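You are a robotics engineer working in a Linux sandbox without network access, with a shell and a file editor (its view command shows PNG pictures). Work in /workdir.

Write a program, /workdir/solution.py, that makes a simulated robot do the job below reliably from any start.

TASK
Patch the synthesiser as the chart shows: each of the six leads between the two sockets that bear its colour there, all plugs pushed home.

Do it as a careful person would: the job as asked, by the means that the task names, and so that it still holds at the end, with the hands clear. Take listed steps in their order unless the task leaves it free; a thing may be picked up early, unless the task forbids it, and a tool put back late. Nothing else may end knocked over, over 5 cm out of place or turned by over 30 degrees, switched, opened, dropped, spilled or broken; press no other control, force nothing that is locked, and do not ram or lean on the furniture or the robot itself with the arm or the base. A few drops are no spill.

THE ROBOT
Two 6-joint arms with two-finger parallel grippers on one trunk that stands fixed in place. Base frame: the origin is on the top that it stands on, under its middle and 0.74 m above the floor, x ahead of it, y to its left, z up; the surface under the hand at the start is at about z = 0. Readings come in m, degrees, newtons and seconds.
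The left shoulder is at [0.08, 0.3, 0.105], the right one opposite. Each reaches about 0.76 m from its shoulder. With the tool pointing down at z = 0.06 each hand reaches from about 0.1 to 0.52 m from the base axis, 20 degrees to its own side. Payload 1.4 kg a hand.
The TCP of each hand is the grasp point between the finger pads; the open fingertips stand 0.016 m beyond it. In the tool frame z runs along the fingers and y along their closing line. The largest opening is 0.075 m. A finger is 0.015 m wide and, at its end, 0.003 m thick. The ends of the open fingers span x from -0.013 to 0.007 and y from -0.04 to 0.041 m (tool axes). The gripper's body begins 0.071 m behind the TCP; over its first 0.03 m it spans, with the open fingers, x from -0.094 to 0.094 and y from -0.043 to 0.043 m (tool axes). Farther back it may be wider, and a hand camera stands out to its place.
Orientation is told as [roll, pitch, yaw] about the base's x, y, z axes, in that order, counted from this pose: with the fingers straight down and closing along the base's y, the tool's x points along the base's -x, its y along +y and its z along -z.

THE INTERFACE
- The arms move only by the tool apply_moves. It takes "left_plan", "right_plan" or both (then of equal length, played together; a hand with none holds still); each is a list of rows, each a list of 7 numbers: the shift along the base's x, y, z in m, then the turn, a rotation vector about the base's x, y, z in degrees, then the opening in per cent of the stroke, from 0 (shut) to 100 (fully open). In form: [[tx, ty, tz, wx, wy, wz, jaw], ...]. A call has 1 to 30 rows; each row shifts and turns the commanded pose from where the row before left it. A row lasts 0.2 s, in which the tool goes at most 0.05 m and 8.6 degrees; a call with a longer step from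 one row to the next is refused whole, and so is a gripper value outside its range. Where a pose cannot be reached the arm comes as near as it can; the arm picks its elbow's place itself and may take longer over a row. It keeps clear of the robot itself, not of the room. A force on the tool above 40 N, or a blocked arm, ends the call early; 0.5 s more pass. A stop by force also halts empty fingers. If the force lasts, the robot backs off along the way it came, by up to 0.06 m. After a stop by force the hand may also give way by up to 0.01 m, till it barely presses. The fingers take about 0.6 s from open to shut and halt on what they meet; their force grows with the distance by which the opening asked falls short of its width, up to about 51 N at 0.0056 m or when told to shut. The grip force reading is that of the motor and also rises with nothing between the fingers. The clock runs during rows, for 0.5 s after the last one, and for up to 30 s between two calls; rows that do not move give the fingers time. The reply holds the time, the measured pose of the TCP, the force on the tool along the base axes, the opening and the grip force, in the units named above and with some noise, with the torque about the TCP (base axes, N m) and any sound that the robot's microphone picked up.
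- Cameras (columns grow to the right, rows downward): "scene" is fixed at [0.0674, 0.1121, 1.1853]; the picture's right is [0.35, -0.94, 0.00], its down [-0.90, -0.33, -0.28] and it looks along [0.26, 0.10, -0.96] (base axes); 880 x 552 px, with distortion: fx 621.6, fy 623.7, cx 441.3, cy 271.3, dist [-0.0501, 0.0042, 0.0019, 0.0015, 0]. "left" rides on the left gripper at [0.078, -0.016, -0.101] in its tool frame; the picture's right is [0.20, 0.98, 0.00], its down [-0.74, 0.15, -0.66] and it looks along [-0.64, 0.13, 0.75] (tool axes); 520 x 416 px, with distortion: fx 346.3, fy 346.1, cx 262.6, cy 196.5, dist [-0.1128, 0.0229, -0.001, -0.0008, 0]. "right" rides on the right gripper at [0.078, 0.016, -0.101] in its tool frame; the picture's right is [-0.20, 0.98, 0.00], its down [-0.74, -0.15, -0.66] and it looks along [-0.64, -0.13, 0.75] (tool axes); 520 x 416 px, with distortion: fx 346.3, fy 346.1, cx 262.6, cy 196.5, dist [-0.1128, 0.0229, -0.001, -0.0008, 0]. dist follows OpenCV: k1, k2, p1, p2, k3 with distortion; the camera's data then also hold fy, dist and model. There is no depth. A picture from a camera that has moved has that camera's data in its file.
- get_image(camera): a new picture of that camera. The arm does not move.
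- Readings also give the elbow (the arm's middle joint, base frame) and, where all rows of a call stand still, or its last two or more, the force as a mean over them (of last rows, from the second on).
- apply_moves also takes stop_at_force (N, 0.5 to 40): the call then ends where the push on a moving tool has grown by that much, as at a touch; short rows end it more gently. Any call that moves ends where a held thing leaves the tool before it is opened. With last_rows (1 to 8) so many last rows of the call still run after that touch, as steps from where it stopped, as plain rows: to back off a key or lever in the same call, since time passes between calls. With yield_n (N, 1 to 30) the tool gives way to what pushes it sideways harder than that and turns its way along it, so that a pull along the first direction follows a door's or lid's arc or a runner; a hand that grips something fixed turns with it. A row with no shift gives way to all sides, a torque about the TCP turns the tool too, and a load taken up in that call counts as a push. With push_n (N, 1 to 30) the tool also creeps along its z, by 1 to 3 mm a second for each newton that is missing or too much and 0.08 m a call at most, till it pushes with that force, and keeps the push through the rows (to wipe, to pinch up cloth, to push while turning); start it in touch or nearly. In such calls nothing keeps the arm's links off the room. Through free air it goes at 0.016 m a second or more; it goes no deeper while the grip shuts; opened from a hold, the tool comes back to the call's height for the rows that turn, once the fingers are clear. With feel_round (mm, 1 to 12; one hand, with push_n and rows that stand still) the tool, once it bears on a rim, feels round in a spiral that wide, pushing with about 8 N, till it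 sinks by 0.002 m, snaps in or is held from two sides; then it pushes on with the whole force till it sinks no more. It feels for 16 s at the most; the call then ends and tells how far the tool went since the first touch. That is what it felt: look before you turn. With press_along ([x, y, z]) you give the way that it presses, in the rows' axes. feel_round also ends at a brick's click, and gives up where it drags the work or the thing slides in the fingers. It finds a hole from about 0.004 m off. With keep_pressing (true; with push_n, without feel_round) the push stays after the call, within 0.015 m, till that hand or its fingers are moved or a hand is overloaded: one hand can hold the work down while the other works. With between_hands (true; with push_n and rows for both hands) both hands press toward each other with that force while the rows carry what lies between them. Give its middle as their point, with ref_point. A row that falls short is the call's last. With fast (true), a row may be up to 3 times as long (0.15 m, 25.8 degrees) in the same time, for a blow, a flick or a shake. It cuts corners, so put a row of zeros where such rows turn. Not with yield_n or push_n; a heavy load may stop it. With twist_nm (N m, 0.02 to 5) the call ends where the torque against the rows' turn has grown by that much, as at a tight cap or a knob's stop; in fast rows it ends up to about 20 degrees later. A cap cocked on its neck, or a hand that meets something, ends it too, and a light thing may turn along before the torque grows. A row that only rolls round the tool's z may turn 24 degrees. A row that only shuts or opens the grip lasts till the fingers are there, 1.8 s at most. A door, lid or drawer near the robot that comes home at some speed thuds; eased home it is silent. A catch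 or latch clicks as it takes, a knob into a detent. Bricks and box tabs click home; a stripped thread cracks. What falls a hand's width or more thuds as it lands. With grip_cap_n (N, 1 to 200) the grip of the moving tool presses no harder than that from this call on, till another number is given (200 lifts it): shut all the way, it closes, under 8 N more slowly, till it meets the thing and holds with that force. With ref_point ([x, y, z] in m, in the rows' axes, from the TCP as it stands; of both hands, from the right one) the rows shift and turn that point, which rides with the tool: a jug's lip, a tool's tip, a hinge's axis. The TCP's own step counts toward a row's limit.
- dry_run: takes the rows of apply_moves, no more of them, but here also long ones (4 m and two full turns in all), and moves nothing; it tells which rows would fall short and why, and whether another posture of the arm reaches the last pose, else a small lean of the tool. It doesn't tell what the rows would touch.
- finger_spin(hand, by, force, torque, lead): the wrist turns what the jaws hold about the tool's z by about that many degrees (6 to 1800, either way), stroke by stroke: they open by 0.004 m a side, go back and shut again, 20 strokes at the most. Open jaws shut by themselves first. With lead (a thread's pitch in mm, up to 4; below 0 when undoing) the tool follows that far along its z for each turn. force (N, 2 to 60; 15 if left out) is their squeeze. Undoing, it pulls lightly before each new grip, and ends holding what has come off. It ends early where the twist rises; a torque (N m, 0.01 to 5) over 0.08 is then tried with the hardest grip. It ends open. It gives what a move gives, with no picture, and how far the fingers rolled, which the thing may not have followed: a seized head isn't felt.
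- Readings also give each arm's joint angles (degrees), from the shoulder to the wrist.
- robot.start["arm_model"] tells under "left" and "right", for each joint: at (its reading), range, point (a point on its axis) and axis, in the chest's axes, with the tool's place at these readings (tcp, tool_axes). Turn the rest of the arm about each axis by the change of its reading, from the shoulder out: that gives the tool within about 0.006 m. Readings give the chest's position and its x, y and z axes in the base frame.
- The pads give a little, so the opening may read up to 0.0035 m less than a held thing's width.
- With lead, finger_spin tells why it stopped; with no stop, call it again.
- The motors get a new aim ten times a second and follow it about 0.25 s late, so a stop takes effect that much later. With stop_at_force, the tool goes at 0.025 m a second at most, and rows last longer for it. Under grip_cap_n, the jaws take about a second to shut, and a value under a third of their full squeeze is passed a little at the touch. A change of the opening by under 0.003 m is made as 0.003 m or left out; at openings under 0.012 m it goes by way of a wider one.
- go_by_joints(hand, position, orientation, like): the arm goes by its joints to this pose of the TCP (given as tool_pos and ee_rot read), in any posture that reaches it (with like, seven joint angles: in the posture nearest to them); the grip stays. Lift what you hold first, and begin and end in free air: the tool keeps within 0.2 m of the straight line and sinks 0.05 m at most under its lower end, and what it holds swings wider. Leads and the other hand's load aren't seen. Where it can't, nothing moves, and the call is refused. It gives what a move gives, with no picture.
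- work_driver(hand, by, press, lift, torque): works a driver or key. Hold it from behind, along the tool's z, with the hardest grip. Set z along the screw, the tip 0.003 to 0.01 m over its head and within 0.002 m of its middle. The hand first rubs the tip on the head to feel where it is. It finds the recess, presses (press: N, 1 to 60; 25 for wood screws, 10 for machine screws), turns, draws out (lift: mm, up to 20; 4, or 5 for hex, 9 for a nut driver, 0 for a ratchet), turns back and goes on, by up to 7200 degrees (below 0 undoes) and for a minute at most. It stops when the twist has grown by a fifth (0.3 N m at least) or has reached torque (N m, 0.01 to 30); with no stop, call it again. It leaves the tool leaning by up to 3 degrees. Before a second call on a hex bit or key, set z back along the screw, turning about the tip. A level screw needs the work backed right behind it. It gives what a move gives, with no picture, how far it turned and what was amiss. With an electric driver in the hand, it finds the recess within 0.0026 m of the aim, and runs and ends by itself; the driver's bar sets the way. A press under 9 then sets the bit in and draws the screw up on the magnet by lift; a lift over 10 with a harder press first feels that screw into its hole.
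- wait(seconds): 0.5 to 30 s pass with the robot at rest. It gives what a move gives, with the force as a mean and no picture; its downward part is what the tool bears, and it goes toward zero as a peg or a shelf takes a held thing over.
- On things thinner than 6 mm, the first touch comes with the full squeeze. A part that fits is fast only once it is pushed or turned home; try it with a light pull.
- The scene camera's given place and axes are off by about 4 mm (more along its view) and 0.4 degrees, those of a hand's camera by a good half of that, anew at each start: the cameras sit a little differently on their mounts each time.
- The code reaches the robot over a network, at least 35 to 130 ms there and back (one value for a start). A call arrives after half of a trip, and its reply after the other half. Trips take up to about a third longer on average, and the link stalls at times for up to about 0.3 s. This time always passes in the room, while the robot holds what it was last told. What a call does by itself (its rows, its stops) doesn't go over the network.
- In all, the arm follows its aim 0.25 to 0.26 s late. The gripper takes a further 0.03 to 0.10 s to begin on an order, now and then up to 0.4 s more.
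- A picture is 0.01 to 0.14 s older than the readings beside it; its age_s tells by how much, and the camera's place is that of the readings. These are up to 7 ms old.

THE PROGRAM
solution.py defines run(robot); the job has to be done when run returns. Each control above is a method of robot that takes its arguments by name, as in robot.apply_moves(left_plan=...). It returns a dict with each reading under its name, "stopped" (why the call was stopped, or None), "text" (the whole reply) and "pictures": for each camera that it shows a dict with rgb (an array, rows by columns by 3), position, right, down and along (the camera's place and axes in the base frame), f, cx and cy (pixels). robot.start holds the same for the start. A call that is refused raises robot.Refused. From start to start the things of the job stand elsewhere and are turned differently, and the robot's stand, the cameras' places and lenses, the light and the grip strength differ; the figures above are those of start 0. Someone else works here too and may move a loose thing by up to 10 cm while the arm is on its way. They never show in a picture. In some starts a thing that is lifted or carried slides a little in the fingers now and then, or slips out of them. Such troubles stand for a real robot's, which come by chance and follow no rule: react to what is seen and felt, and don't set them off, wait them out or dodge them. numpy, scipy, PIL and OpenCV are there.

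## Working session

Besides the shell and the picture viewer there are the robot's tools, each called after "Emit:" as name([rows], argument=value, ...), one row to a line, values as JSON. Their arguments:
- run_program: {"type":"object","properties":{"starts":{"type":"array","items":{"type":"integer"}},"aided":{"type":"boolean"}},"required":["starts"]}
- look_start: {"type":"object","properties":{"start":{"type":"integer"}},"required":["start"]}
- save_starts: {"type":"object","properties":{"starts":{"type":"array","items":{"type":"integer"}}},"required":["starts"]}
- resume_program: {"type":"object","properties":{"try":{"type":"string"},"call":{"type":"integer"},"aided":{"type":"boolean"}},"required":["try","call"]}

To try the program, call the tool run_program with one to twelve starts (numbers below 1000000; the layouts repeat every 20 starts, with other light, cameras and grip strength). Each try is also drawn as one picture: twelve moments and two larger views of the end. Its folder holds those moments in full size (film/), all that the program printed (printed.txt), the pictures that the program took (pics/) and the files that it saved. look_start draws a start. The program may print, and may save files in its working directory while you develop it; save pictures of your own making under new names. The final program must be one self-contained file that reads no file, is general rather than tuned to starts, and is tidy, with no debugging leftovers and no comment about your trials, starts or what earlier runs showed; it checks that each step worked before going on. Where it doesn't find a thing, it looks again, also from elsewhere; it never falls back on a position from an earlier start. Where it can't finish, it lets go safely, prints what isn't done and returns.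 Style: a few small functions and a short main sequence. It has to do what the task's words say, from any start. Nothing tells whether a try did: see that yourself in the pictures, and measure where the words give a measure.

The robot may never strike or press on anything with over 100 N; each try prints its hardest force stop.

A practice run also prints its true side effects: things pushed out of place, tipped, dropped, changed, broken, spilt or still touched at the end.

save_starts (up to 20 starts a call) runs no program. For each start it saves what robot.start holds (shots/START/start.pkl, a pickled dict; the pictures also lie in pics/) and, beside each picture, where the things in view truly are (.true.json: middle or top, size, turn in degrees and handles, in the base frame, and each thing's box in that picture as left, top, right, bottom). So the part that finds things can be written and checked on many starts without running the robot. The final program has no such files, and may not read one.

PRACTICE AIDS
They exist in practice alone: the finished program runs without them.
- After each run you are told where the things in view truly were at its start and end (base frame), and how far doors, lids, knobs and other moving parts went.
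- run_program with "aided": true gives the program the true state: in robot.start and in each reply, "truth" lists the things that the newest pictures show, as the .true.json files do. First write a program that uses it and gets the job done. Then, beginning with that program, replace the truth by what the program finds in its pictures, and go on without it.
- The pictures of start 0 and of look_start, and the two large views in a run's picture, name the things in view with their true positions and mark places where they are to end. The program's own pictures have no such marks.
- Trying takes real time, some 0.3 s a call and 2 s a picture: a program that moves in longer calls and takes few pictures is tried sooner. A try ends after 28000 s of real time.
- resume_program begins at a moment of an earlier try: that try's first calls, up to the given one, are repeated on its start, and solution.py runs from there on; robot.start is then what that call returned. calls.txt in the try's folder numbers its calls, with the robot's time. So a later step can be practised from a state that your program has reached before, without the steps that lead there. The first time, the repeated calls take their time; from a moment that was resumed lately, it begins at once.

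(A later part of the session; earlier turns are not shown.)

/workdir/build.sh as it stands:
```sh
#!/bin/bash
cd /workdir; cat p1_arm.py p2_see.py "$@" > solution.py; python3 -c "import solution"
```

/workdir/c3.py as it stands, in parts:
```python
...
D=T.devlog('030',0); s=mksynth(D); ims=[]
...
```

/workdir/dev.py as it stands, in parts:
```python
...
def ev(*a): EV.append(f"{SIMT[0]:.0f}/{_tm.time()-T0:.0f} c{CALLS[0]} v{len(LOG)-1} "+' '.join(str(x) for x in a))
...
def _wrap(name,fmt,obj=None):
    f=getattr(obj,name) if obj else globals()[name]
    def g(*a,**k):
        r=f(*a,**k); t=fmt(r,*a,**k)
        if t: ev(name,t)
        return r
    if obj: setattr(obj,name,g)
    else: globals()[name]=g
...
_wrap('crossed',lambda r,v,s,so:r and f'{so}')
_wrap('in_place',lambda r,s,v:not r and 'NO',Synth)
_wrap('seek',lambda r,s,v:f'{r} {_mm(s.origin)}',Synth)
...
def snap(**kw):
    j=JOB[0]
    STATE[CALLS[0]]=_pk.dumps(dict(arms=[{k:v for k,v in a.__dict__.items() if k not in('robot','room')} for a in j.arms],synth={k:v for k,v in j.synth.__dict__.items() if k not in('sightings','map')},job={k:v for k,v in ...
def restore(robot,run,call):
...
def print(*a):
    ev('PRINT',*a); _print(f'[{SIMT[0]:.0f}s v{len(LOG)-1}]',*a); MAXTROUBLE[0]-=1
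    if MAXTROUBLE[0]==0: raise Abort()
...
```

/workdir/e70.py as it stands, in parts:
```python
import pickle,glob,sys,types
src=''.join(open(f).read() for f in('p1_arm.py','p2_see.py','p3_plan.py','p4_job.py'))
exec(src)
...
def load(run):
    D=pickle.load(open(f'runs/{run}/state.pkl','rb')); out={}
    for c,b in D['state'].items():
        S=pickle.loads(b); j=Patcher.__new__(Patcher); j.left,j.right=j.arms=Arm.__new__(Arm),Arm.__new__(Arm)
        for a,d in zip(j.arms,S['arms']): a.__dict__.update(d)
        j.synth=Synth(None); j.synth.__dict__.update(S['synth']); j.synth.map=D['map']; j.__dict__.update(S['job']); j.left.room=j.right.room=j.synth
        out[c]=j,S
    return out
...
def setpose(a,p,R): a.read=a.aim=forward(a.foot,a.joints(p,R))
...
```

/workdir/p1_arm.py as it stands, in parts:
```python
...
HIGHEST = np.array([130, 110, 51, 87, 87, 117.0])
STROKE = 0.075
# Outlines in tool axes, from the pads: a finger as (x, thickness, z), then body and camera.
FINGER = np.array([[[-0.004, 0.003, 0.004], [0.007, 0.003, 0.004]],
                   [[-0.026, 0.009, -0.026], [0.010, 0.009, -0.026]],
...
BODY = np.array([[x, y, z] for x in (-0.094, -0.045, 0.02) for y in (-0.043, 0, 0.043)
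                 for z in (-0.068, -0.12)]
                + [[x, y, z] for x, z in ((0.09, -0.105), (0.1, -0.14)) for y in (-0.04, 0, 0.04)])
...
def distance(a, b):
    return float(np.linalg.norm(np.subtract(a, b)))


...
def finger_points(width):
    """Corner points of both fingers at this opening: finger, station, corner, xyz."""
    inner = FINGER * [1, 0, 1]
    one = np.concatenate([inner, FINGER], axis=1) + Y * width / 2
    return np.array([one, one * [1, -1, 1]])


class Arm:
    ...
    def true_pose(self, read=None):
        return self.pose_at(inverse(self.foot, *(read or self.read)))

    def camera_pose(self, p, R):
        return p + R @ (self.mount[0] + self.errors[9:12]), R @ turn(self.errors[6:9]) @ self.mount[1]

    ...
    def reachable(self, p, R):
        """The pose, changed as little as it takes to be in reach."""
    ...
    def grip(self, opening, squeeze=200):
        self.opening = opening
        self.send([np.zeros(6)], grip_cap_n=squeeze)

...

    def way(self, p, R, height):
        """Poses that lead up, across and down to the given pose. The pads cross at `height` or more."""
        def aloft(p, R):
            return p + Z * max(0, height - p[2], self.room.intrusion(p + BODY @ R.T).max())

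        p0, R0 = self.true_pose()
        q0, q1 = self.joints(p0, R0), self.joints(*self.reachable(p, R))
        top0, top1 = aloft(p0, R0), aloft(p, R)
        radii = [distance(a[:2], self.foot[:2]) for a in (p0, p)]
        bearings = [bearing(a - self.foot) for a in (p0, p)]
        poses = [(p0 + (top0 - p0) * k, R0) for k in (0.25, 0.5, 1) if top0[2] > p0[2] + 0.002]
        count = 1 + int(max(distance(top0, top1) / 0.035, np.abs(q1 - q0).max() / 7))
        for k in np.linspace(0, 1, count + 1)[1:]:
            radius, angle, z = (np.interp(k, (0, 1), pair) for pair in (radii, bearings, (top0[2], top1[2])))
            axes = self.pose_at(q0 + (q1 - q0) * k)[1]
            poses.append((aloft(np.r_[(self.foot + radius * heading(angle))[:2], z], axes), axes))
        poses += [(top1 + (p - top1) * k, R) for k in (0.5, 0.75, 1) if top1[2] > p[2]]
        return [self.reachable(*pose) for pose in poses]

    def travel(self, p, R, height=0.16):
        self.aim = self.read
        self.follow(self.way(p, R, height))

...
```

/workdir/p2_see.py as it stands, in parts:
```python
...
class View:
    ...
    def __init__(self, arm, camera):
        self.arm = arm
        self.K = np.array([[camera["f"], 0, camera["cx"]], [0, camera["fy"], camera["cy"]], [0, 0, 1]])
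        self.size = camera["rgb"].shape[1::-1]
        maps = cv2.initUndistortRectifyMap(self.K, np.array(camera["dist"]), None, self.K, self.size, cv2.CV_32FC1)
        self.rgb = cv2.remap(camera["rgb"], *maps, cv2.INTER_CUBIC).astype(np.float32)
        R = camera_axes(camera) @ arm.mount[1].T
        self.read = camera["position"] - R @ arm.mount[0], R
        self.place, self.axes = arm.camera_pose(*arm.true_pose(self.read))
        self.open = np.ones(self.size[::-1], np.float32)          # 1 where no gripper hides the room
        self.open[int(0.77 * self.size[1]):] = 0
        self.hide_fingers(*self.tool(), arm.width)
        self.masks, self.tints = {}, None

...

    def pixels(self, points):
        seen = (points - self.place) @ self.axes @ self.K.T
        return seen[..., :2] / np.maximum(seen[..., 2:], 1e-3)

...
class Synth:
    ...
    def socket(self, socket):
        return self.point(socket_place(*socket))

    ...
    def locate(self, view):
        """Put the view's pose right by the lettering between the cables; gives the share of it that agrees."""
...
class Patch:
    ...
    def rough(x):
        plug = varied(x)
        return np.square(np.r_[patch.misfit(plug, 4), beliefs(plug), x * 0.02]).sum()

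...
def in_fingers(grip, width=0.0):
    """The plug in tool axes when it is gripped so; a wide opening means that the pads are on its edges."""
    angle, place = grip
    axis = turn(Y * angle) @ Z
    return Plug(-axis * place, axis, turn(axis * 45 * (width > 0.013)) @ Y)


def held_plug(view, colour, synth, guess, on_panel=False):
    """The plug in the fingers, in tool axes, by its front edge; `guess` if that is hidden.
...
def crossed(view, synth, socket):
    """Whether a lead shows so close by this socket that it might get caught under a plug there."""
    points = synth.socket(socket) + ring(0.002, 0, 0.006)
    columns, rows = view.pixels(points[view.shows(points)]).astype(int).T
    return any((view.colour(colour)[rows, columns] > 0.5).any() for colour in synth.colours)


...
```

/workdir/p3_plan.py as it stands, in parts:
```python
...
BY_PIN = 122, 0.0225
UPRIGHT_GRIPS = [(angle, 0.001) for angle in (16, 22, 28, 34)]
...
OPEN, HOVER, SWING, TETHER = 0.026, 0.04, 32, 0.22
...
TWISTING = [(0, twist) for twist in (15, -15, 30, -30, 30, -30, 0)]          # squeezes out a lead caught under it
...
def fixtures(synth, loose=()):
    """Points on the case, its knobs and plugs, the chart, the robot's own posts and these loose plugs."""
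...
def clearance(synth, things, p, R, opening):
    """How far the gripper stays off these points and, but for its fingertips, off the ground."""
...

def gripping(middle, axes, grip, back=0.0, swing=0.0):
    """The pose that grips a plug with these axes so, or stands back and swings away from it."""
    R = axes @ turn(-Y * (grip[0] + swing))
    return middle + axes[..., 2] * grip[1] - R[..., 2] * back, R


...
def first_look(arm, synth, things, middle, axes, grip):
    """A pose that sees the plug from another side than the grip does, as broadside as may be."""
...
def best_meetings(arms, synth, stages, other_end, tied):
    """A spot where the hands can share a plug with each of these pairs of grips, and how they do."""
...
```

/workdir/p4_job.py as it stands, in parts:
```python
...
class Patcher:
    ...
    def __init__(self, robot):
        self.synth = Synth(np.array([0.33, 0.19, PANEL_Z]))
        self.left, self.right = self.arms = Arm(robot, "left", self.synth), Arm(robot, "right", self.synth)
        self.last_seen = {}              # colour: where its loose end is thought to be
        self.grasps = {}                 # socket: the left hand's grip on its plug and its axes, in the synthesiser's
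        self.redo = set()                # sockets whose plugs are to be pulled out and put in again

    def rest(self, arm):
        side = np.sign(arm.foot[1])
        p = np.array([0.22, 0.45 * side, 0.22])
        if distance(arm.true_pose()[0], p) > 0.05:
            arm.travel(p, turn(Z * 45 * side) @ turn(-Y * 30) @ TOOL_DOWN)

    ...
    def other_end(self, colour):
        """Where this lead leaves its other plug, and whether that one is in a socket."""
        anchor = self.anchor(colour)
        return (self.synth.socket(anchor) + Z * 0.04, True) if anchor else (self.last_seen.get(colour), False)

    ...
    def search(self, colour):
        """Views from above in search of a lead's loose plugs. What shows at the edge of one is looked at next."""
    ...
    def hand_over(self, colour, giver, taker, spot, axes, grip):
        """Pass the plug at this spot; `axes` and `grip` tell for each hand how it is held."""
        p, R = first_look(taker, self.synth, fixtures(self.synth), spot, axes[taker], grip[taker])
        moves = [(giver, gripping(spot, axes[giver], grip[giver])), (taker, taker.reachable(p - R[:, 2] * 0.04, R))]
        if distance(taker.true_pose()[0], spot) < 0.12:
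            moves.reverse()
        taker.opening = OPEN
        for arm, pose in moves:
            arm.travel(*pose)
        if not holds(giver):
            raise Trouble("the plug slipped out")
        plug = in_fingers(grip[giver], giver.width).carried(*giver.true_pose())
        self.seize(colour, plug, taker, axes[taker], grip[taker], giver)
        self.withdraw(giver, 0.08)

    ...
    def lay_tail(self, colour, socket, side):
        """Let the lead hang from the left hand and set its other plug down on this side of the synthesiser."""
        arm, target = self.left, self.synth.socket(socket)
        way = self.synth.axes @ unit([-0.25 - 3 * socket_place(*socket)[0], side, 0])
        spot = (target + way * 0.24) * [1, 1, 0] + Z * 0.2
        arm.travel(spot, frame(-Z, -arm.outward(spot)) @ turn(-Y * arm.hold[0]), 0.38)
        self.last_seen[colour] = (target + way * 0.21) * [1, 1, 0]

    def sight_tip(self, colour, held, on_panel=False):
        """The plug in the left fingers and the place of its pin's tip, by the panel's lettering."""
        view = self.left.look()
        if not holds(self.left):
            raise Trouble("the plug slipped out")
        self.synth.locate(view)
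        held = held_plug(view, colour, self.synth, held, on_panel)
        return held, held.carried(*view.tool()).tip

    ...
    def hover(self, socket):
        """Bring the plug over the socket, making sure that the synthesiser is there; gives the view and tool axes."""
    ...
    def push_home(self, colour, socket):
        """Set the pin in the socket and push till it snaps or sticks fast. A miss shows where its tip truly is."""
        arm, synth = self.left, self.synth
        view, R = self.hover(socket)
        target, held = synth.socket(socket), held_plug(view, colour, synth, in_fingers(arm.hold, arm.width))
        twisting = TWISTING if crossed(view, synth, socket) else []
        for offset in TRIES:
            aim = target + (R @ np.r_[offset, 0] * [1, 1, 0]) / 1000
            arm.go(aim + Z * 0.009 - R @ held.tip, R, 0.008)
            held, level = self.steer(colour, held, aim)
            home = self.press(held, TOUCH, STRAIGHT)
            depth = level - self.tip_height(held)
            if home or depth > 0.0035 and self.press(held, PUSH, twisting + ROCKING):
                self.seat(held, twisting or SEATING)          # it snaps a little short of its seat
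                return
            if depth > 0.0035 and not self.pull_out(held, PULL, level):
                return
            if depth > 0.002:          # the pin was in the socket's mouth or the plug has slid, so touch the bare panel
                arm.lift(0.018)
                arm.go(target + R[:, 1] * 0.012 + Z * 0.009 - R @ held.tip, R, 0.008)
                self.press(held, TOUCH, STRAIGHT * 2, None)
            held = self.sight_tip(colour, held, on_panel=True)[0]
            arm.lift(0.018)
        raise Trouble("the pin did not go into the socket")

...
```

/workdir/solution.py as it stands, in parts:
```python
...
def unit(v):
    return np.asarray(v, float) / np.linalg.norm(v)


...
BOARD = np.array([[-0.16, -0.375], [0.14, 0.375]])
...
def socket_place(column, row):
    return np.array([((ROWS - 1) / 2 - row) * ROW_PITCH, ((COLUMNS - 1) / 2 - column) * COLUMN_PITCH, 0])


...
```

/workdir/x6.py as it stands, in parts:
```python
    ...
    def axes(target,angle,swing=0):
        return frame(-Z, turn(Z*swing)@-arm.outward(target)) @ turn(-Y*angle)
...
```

```bash
cd /workdir && python3 - <<'EOF'
def sub(f,a,b):
    s=open(f).read(); assert s.count(a)==1,(f,a,s.count(a)); open(f,'w').write(s.replace(a,b))
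sub('p2_see.py',"        self.place, self.axes = arm.camera_pose(*arm.true_pose(self.read))\n","        self.rough = self.place, self.axes = arm.camera_pose(*arm.true_pose(self.read))\n")
sub('p2_see.py','''    def pixels(self, points):
        seen =''','''    def correct_as(self, other):
        """Put the pose right by as much as that of another view from nearly the same place."""
        self.place, self.axes = self.place + other.place - other.rough[0], other.axes @ other.rough[1].T @ self.axes

    def pixels(self, points):
        seen =''')
sub('p1_arm.py',"    def way(self, p, R, height):","    def way(self, p, R, height=CROSSING):")
sub('p1_arm.py',"    def travel(self, p, R, height=0.16):","    def travel(self, p, R, height=CROSSING):")
sub('p1_arm.py',"STROKE = 0.075\n","STROKE = 0.075\nCROSSING = 0.16                                   # the least height at which the pads travel\n")
sub('p3_plan.py','''def gripping(middle,''','''def passes(arm, synth, goal, other):
    """Whether this hand, on its way to the pose `goal`, keeps clear of the other hand at the pose `other`."""
    p, R = other
    hand = p + np.concatenate([BODY, finger_points(OPEN).reshape(-1, 3)]) @ R.T
    return all(clearance(synth, hand, *pose, OPEN) > 0.02 for pose in arm.way(*goal))


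def gripping(middle,''')
sub('p4_job.py','''        p, R = first_look(taker, self.synth, fixtures(self.synth), spot, axes[taker], grip[taker])
        moves = [(giver, gripping(spot, axes[giver], grip[giver])), (taker, taker.reachable(p - R[:, 2] * 0.04, R))]
        if distance(taker.true_pose()[0], spot) < 0.12:
            moves.reverse()
        taker.opening = OPEN
''','''        synth, taker.opening = self.synth, OPEN
        p, R = first_look(taker, synth, fixtures(synth), spot, axes[taker], grip[taker])
        offer, wait = gripping(spot, axes[giver], grip[giver]), taker.reachable(p - R[:, 2] * 0.04, R)
        moves = [(giver, offer), (taker, wait)]
        if distance(taker.true_pose()[0], spot) < 0.12:
            if passes(taker, synth, wait, giver.true_pose()) and passes(giver, synth, offer, wait):
                moves.reverse()
            else:
                self.rest(taker)
''')
sub('p4_job.py','''        self.synth.locate(view)
        held = held_plug(view, colour, self.synth, held, on_panel)
''','''        if not self.synth.locate(view):
            view.correct_as(self.close_view)
        self.close_view, held = view, held_plug(view, colour, self.synth, held, on_panel)
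''')
sub('p4_job.py','''        self.redo = set()  ''','''        self.close_view = None           # the newest view of the socket that is being plugged
        self.redo = set()  ''')
sub('p4_job.py','''        arm, synth = self.left, self.synth
        view, R = self.hover(socket)
        target, held = synth.socket(socket), held_plug(view, colour, synth, in_fingers(arm.hold, arm.width))
        twisting = TWISTING if crossed(view, synth, socket) else []
''','''        arm, synth, vain_pushes = self.left, self.synth, 0
        self.close_view, R = self.hover(socket)
        target, held = synth.socket(socket), held_plug(self.close_view, colour, synth, in_fingers(arm.hold, arm.width))
        twisting = TWISTING if crossed(self.close_view, synth, socket) else []
''')
sub('p4_job.py','''                return
            if depth > 0.002:''','''                return
            vain_pushes += depth > 0.0035
            if vain_pushes == 3:          # it is not the pin that goes first
                break
            if depth > 0.002:''')
sub('dev.py',"if k not in('left','right','arms','synth')","if k not in('left','right','arms','synth','close_view')")
sub('dev.py',"_wrap('in_place',","_wrap('passes',lambda r,a,*k:not r and f'NO {a.name}')\n_wrap('in_place',")
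EOF
./build.sh p3_plan.py p4_job.py dev.py && awk 'length>120' p1_arm.py p2_see.py p3_plan.py p4_job.py; sed -n 1,20p p2_see.py; sed -n '/def intrusion/,/def calibrate/p' p2_see.py; cat > e73.py <<'EOF'
exec(open('/workdir/e70.py').read().split("if __name__")[0])
for run in sys.argv[1:]:
    for c,(j,S) in load(run).items():
        if 'socket' in S: continue
        col=S['colour']; oe,tied=j.other_end(col)
        if oe is None: oe=np.array([0.45,-0.3,0])
        o=[]
        for hold in ((100,-0.002),(-75,-0.002)):
            up=UPRIGHT_GRIPS[0]; stages=[(hold,BY_PIN),(up,BY_PIN)]
            try: spot,ways=best_meetings(j.arms,j.synth,stages,oe,tied)
            except Trouble: continue
            r1=gripping(spot,ways[0][j.right],BY_PIN); setpose(j.right,*r1)
            setpose(j.left,*j.left.reachable(*gripping(spot,ways[0][j.left],hold,0.08)))
            p,R=first_look(j.left,j.synth,fixtures(j.synth),spot,ways[1][j.left],up)
            w=j.left.reachable(p-R[:,2]*0.04,R)
            o+=[passes(j.left,j.synth,w,j.right.true_pose()),passes(j.right,j.synth,gripping(spot,ways[1][j.right],BY_PIN),w)]
        print(c,*map(int,o),end=' | ')
EOF
timeout 200 python3 e73.py 061_start237
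```

```text
# The synthesiser, in its own axes: from the middle of the socket grid, x away from the robot.
COLUMNS, ROWS, COLUMN_PITCH, ROW_PITCH = 6, 3, 0.046, 0.036
SOCKETS = list(itertools.product(range(COLUMNS), range(ROWS)))
PANEL_Z, BOARD_Z, LOOPS_Z = 0.061, 0.009, 0.21           # plugged leads stand in loops up to that height
CASE = np.array([[-0.066, -0.15], [0.105, 0.15]])
BOARD = np.array([[-0.16, -0.375], [0.14, 0.375]])
LEFT_BOUND = 0.44                                        # no lead lies farther to the left
KNOB_X, KNOB_TOP = 0.083, 0.014
MAP_CORNER, MAP_SIZE, MAP_PIXEL = np.array([-0.064, -0.136, 0]), (264, 544), 0.0005
# The chart behind it shows the panel a little enlarged.
CHART_FOOT, CHART_UP, CHART_MIDDLE, CHART_SCALE = np.array([0.19, 0, -PANEL_Z]), heading(0, -60), 0.148, 1.25
WOOD_HUE = 50
# A plug, from the middle of its body: rings of (place along it, half of a flat, corner radius).
PIN_TIP, BODY_HALF, PLUG_HALF, PAIR_HALF = 0.026, 0.012, 0.006, 0.0075
PLUG_PARTS = [[(end * place, 0.0035, radius) for end in (1, -1)
               for place, radius in ((0.012, 0.0005), (0.0112, 0.0018), (0.0098, 0.0025))],
              [(-0.012, 0, 0.0042), (-0.024, 0, 0.0026)],
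              [(-0.024, 0, 0.0018), (-0.030, 0, 0.0018)]]

    def intrusion(self, points):
        """How far these points of a moving hand would have to rise to be well off the ground and the loops."""
        heights = [self.ground(points) + 0.08]
        for socket in self.plugged:
            aside = np.linalg.norm((points - self.socket(socket))[..., :2], axis=-1)
            heights.append(np.interp(aside, (0.1, 0.17), (LOOPS_Z, 0.08)))
        return np.maximum(0, np.max(heights, axis=0) - points[..., 2])

    def calibrate(self, arms):
34 1 1 1 1 | 90 1 1 1 1 | 155 1 1 0 0 | 216 1 1 1 1 | 275 0 0 1 1 | 325 1 1 1 1 | 382 1 1 1 1 | 439 1 1 1 1 | 447 1 1 1 1 | 532 0 0 1 1 | 590 1 1 1 1 | 649 0 0 1 1 | 704 0 0 1 1 | 766 1 1 1 1 | 
```

```bash
cd /workdir && cat > e74.py <<'EOF'
import re,glob,pickle,numpy as np
rows=[]
for d in sorted(glob.glob('runs/061*')+glob.glob('runs/055*')+glob.glob('runs/052*')):
    try: D=pickle.load(open(d+'/log.pkl','rb'))
    except Exception: continue
    o,A=D['origin'],D['axes']; col=None; done=set()
    for l in open(d+'/ev.txt'):
        m=re.search(r'----- start (\w+)',l)
        if m: col=m[1]; first=True
        m=re.search(r'===== (\w+)',l)
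        if m: done.add(m[1])
        m=re.search(r'measure ok (?:PAIR)?\[\s*(-?\d+)\.\s+(-?\d+)\.\s+(-?\d+)\.\] h(-?\d+)',l)
        if m and col in done and first:
            first=False; p=(np.array([int(m[i]) for i in(1,2,3)])/1000-o)@A
            if p[1]>0: rows.append((col,round(p[1]*1000),round(p[0]*1000),int(m[3]),int(m[4]),d[5:]))
for c in('red','yellow','green','blue'):
    r=sorted(x for x in rows if x[0]==c); print(c,len(r),[x[1:3] for x in r][::3],r[-3:])
EOF
python3 e74.py
```

```text
red 33 [(258, 66), (274, 40), (301, 18), (304, 18), (311, 28), (317, 49), (323, -16), (326, -12), (355, -22), (365, -54), (365, 21)] [('red', 365, 21, 10, 111, '055_start207'), ('red', 366, -18, 15, 115, '055_start202'), ('red', 366, 1, 8, 113, '052_start19')]
yellow 34 [(36, 16), (280, -35), (289, 33), (299, 0), (313, 0), (354, -5), (365, -43), (366, 21), (366, 50), (367, 17), (369, -28), (375, 15)] [('yellow', 370, -15, 21, 80, '055_start213'), ('yellow', 375, -2, 13, 75, '052_start13'), ('yellow', 375, 15, 15, 91, '052_start6')]
green 33 [(166, -36), (176, -24), (209, 0), (211, -35), (217, -34), (222, -23), (229, -26), (241, -12), (248, -19), (266, -14), (283, -34)] [('green', 283, -34, 17, 79, '055_start214'), ('green', 284, -40, 17, 82, '061_start225'), ('green', 288, -5, 19, 73, '061_start226')]
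blue 0 [] []
```

```bash
cd /workdir && cat >> e74.py <<'EOF'
import cv2
ims=[]
for d in sorted(glob.glob('runs/061*')+glob.glob('runs/055*')):
    try: D=pickle.load(open(d+'/log.pkl','rb'))
    except Exception: continue
    o,A=D['origin'],D['axes']
    for l in open(d+'/ev.txt'):
        m=re.search(r' v(\d+) measure ok (?:PAIR)?\[\s*(-?\d+)\.\s+(-?\d+)\.\s+(-?\d+)\.\] h(-?\d+)',l)
        if m:
            p=(np.array([int(m[i]) for i in(2,3,4)])/1000-o)@A
            if p[1]>0.35:
                im=cv2.imdecode(D['log'][int(m[1])+1]['pic']['rgb'],1)[:320,:,::-1]; im=cv2.resize(im,None,fx=.4,fy=.4,interpolation=cv2.INTER_AREA)
                cv2.putText(im,f"{d[-3:]} {p[1]*1000:.0f}",(2,12),0,.45,(0,0,255),1); ims.append(im)
while len(ims)%6: ims.append(ims[0]*0)
cv2.imwrite('tmp/s.png',np.vstack([np.hstack(ims[i:i+6]) for i in range(0,len(ims),6)]))
EOF
python3 e74.py >/dev/null
```

```text
(no output)
```

View /workdir/tmp/s.png

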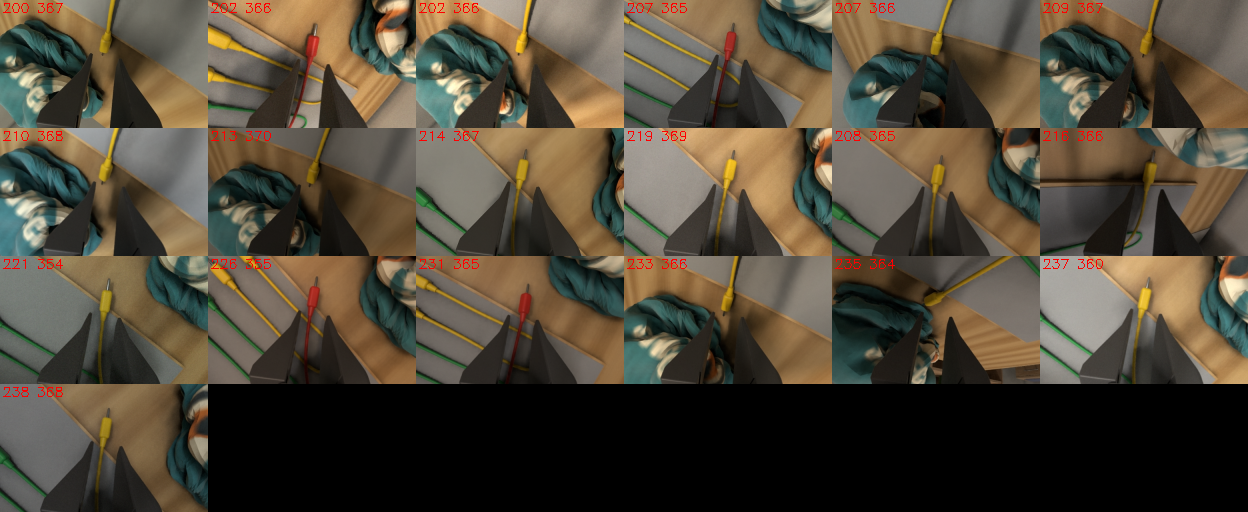

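```bash
cd /workdir && python3 - <<'EOF'
def sub(f,a,b):
    s=open(f).read(); assert s.count(a)==1,(f,a,s.count(a)); open(f,'w').write(s.replace(a,b))
sub('p4_job.py','''        arm, target = self.left, self.synth.socket(socket)
        way = self.synth.axes @ unit([-0.25 - 3 * socket_place(*socket)[0], side, 0])
        spot = (target + way * 0.24) * [1, 1, 0] + Z * 0.2
''','''        arm, target, (x, y, _) = self.left, self.synth.socket(socket), socket_place(*socket)
        way = self.synth.axes @ unit([-0.25 - 3 * x, side, 0])
        reach = min(0.24, BOARD[1, 1] - 0.045 - y * side)          # it is to land well inside the board's edge
        spot = (target + way * reach) * [1, 1, 0] + Z * 0.2
''')
sub('p4_job.py',"(target + way * 0.21) * [1, 1, 0]","(target + way * (reach - 0.02)) * [1, 1, 0]")
EOF
./build.sh p3_plan.py p4_job.py dev.py && python3 -c "
import solution as s; print(s.socket_place(0,1), s.socket_place(5,0))"
```

```text
[0.    0.115 0.   ] [ 0.036 -0.115  0.   ]
```

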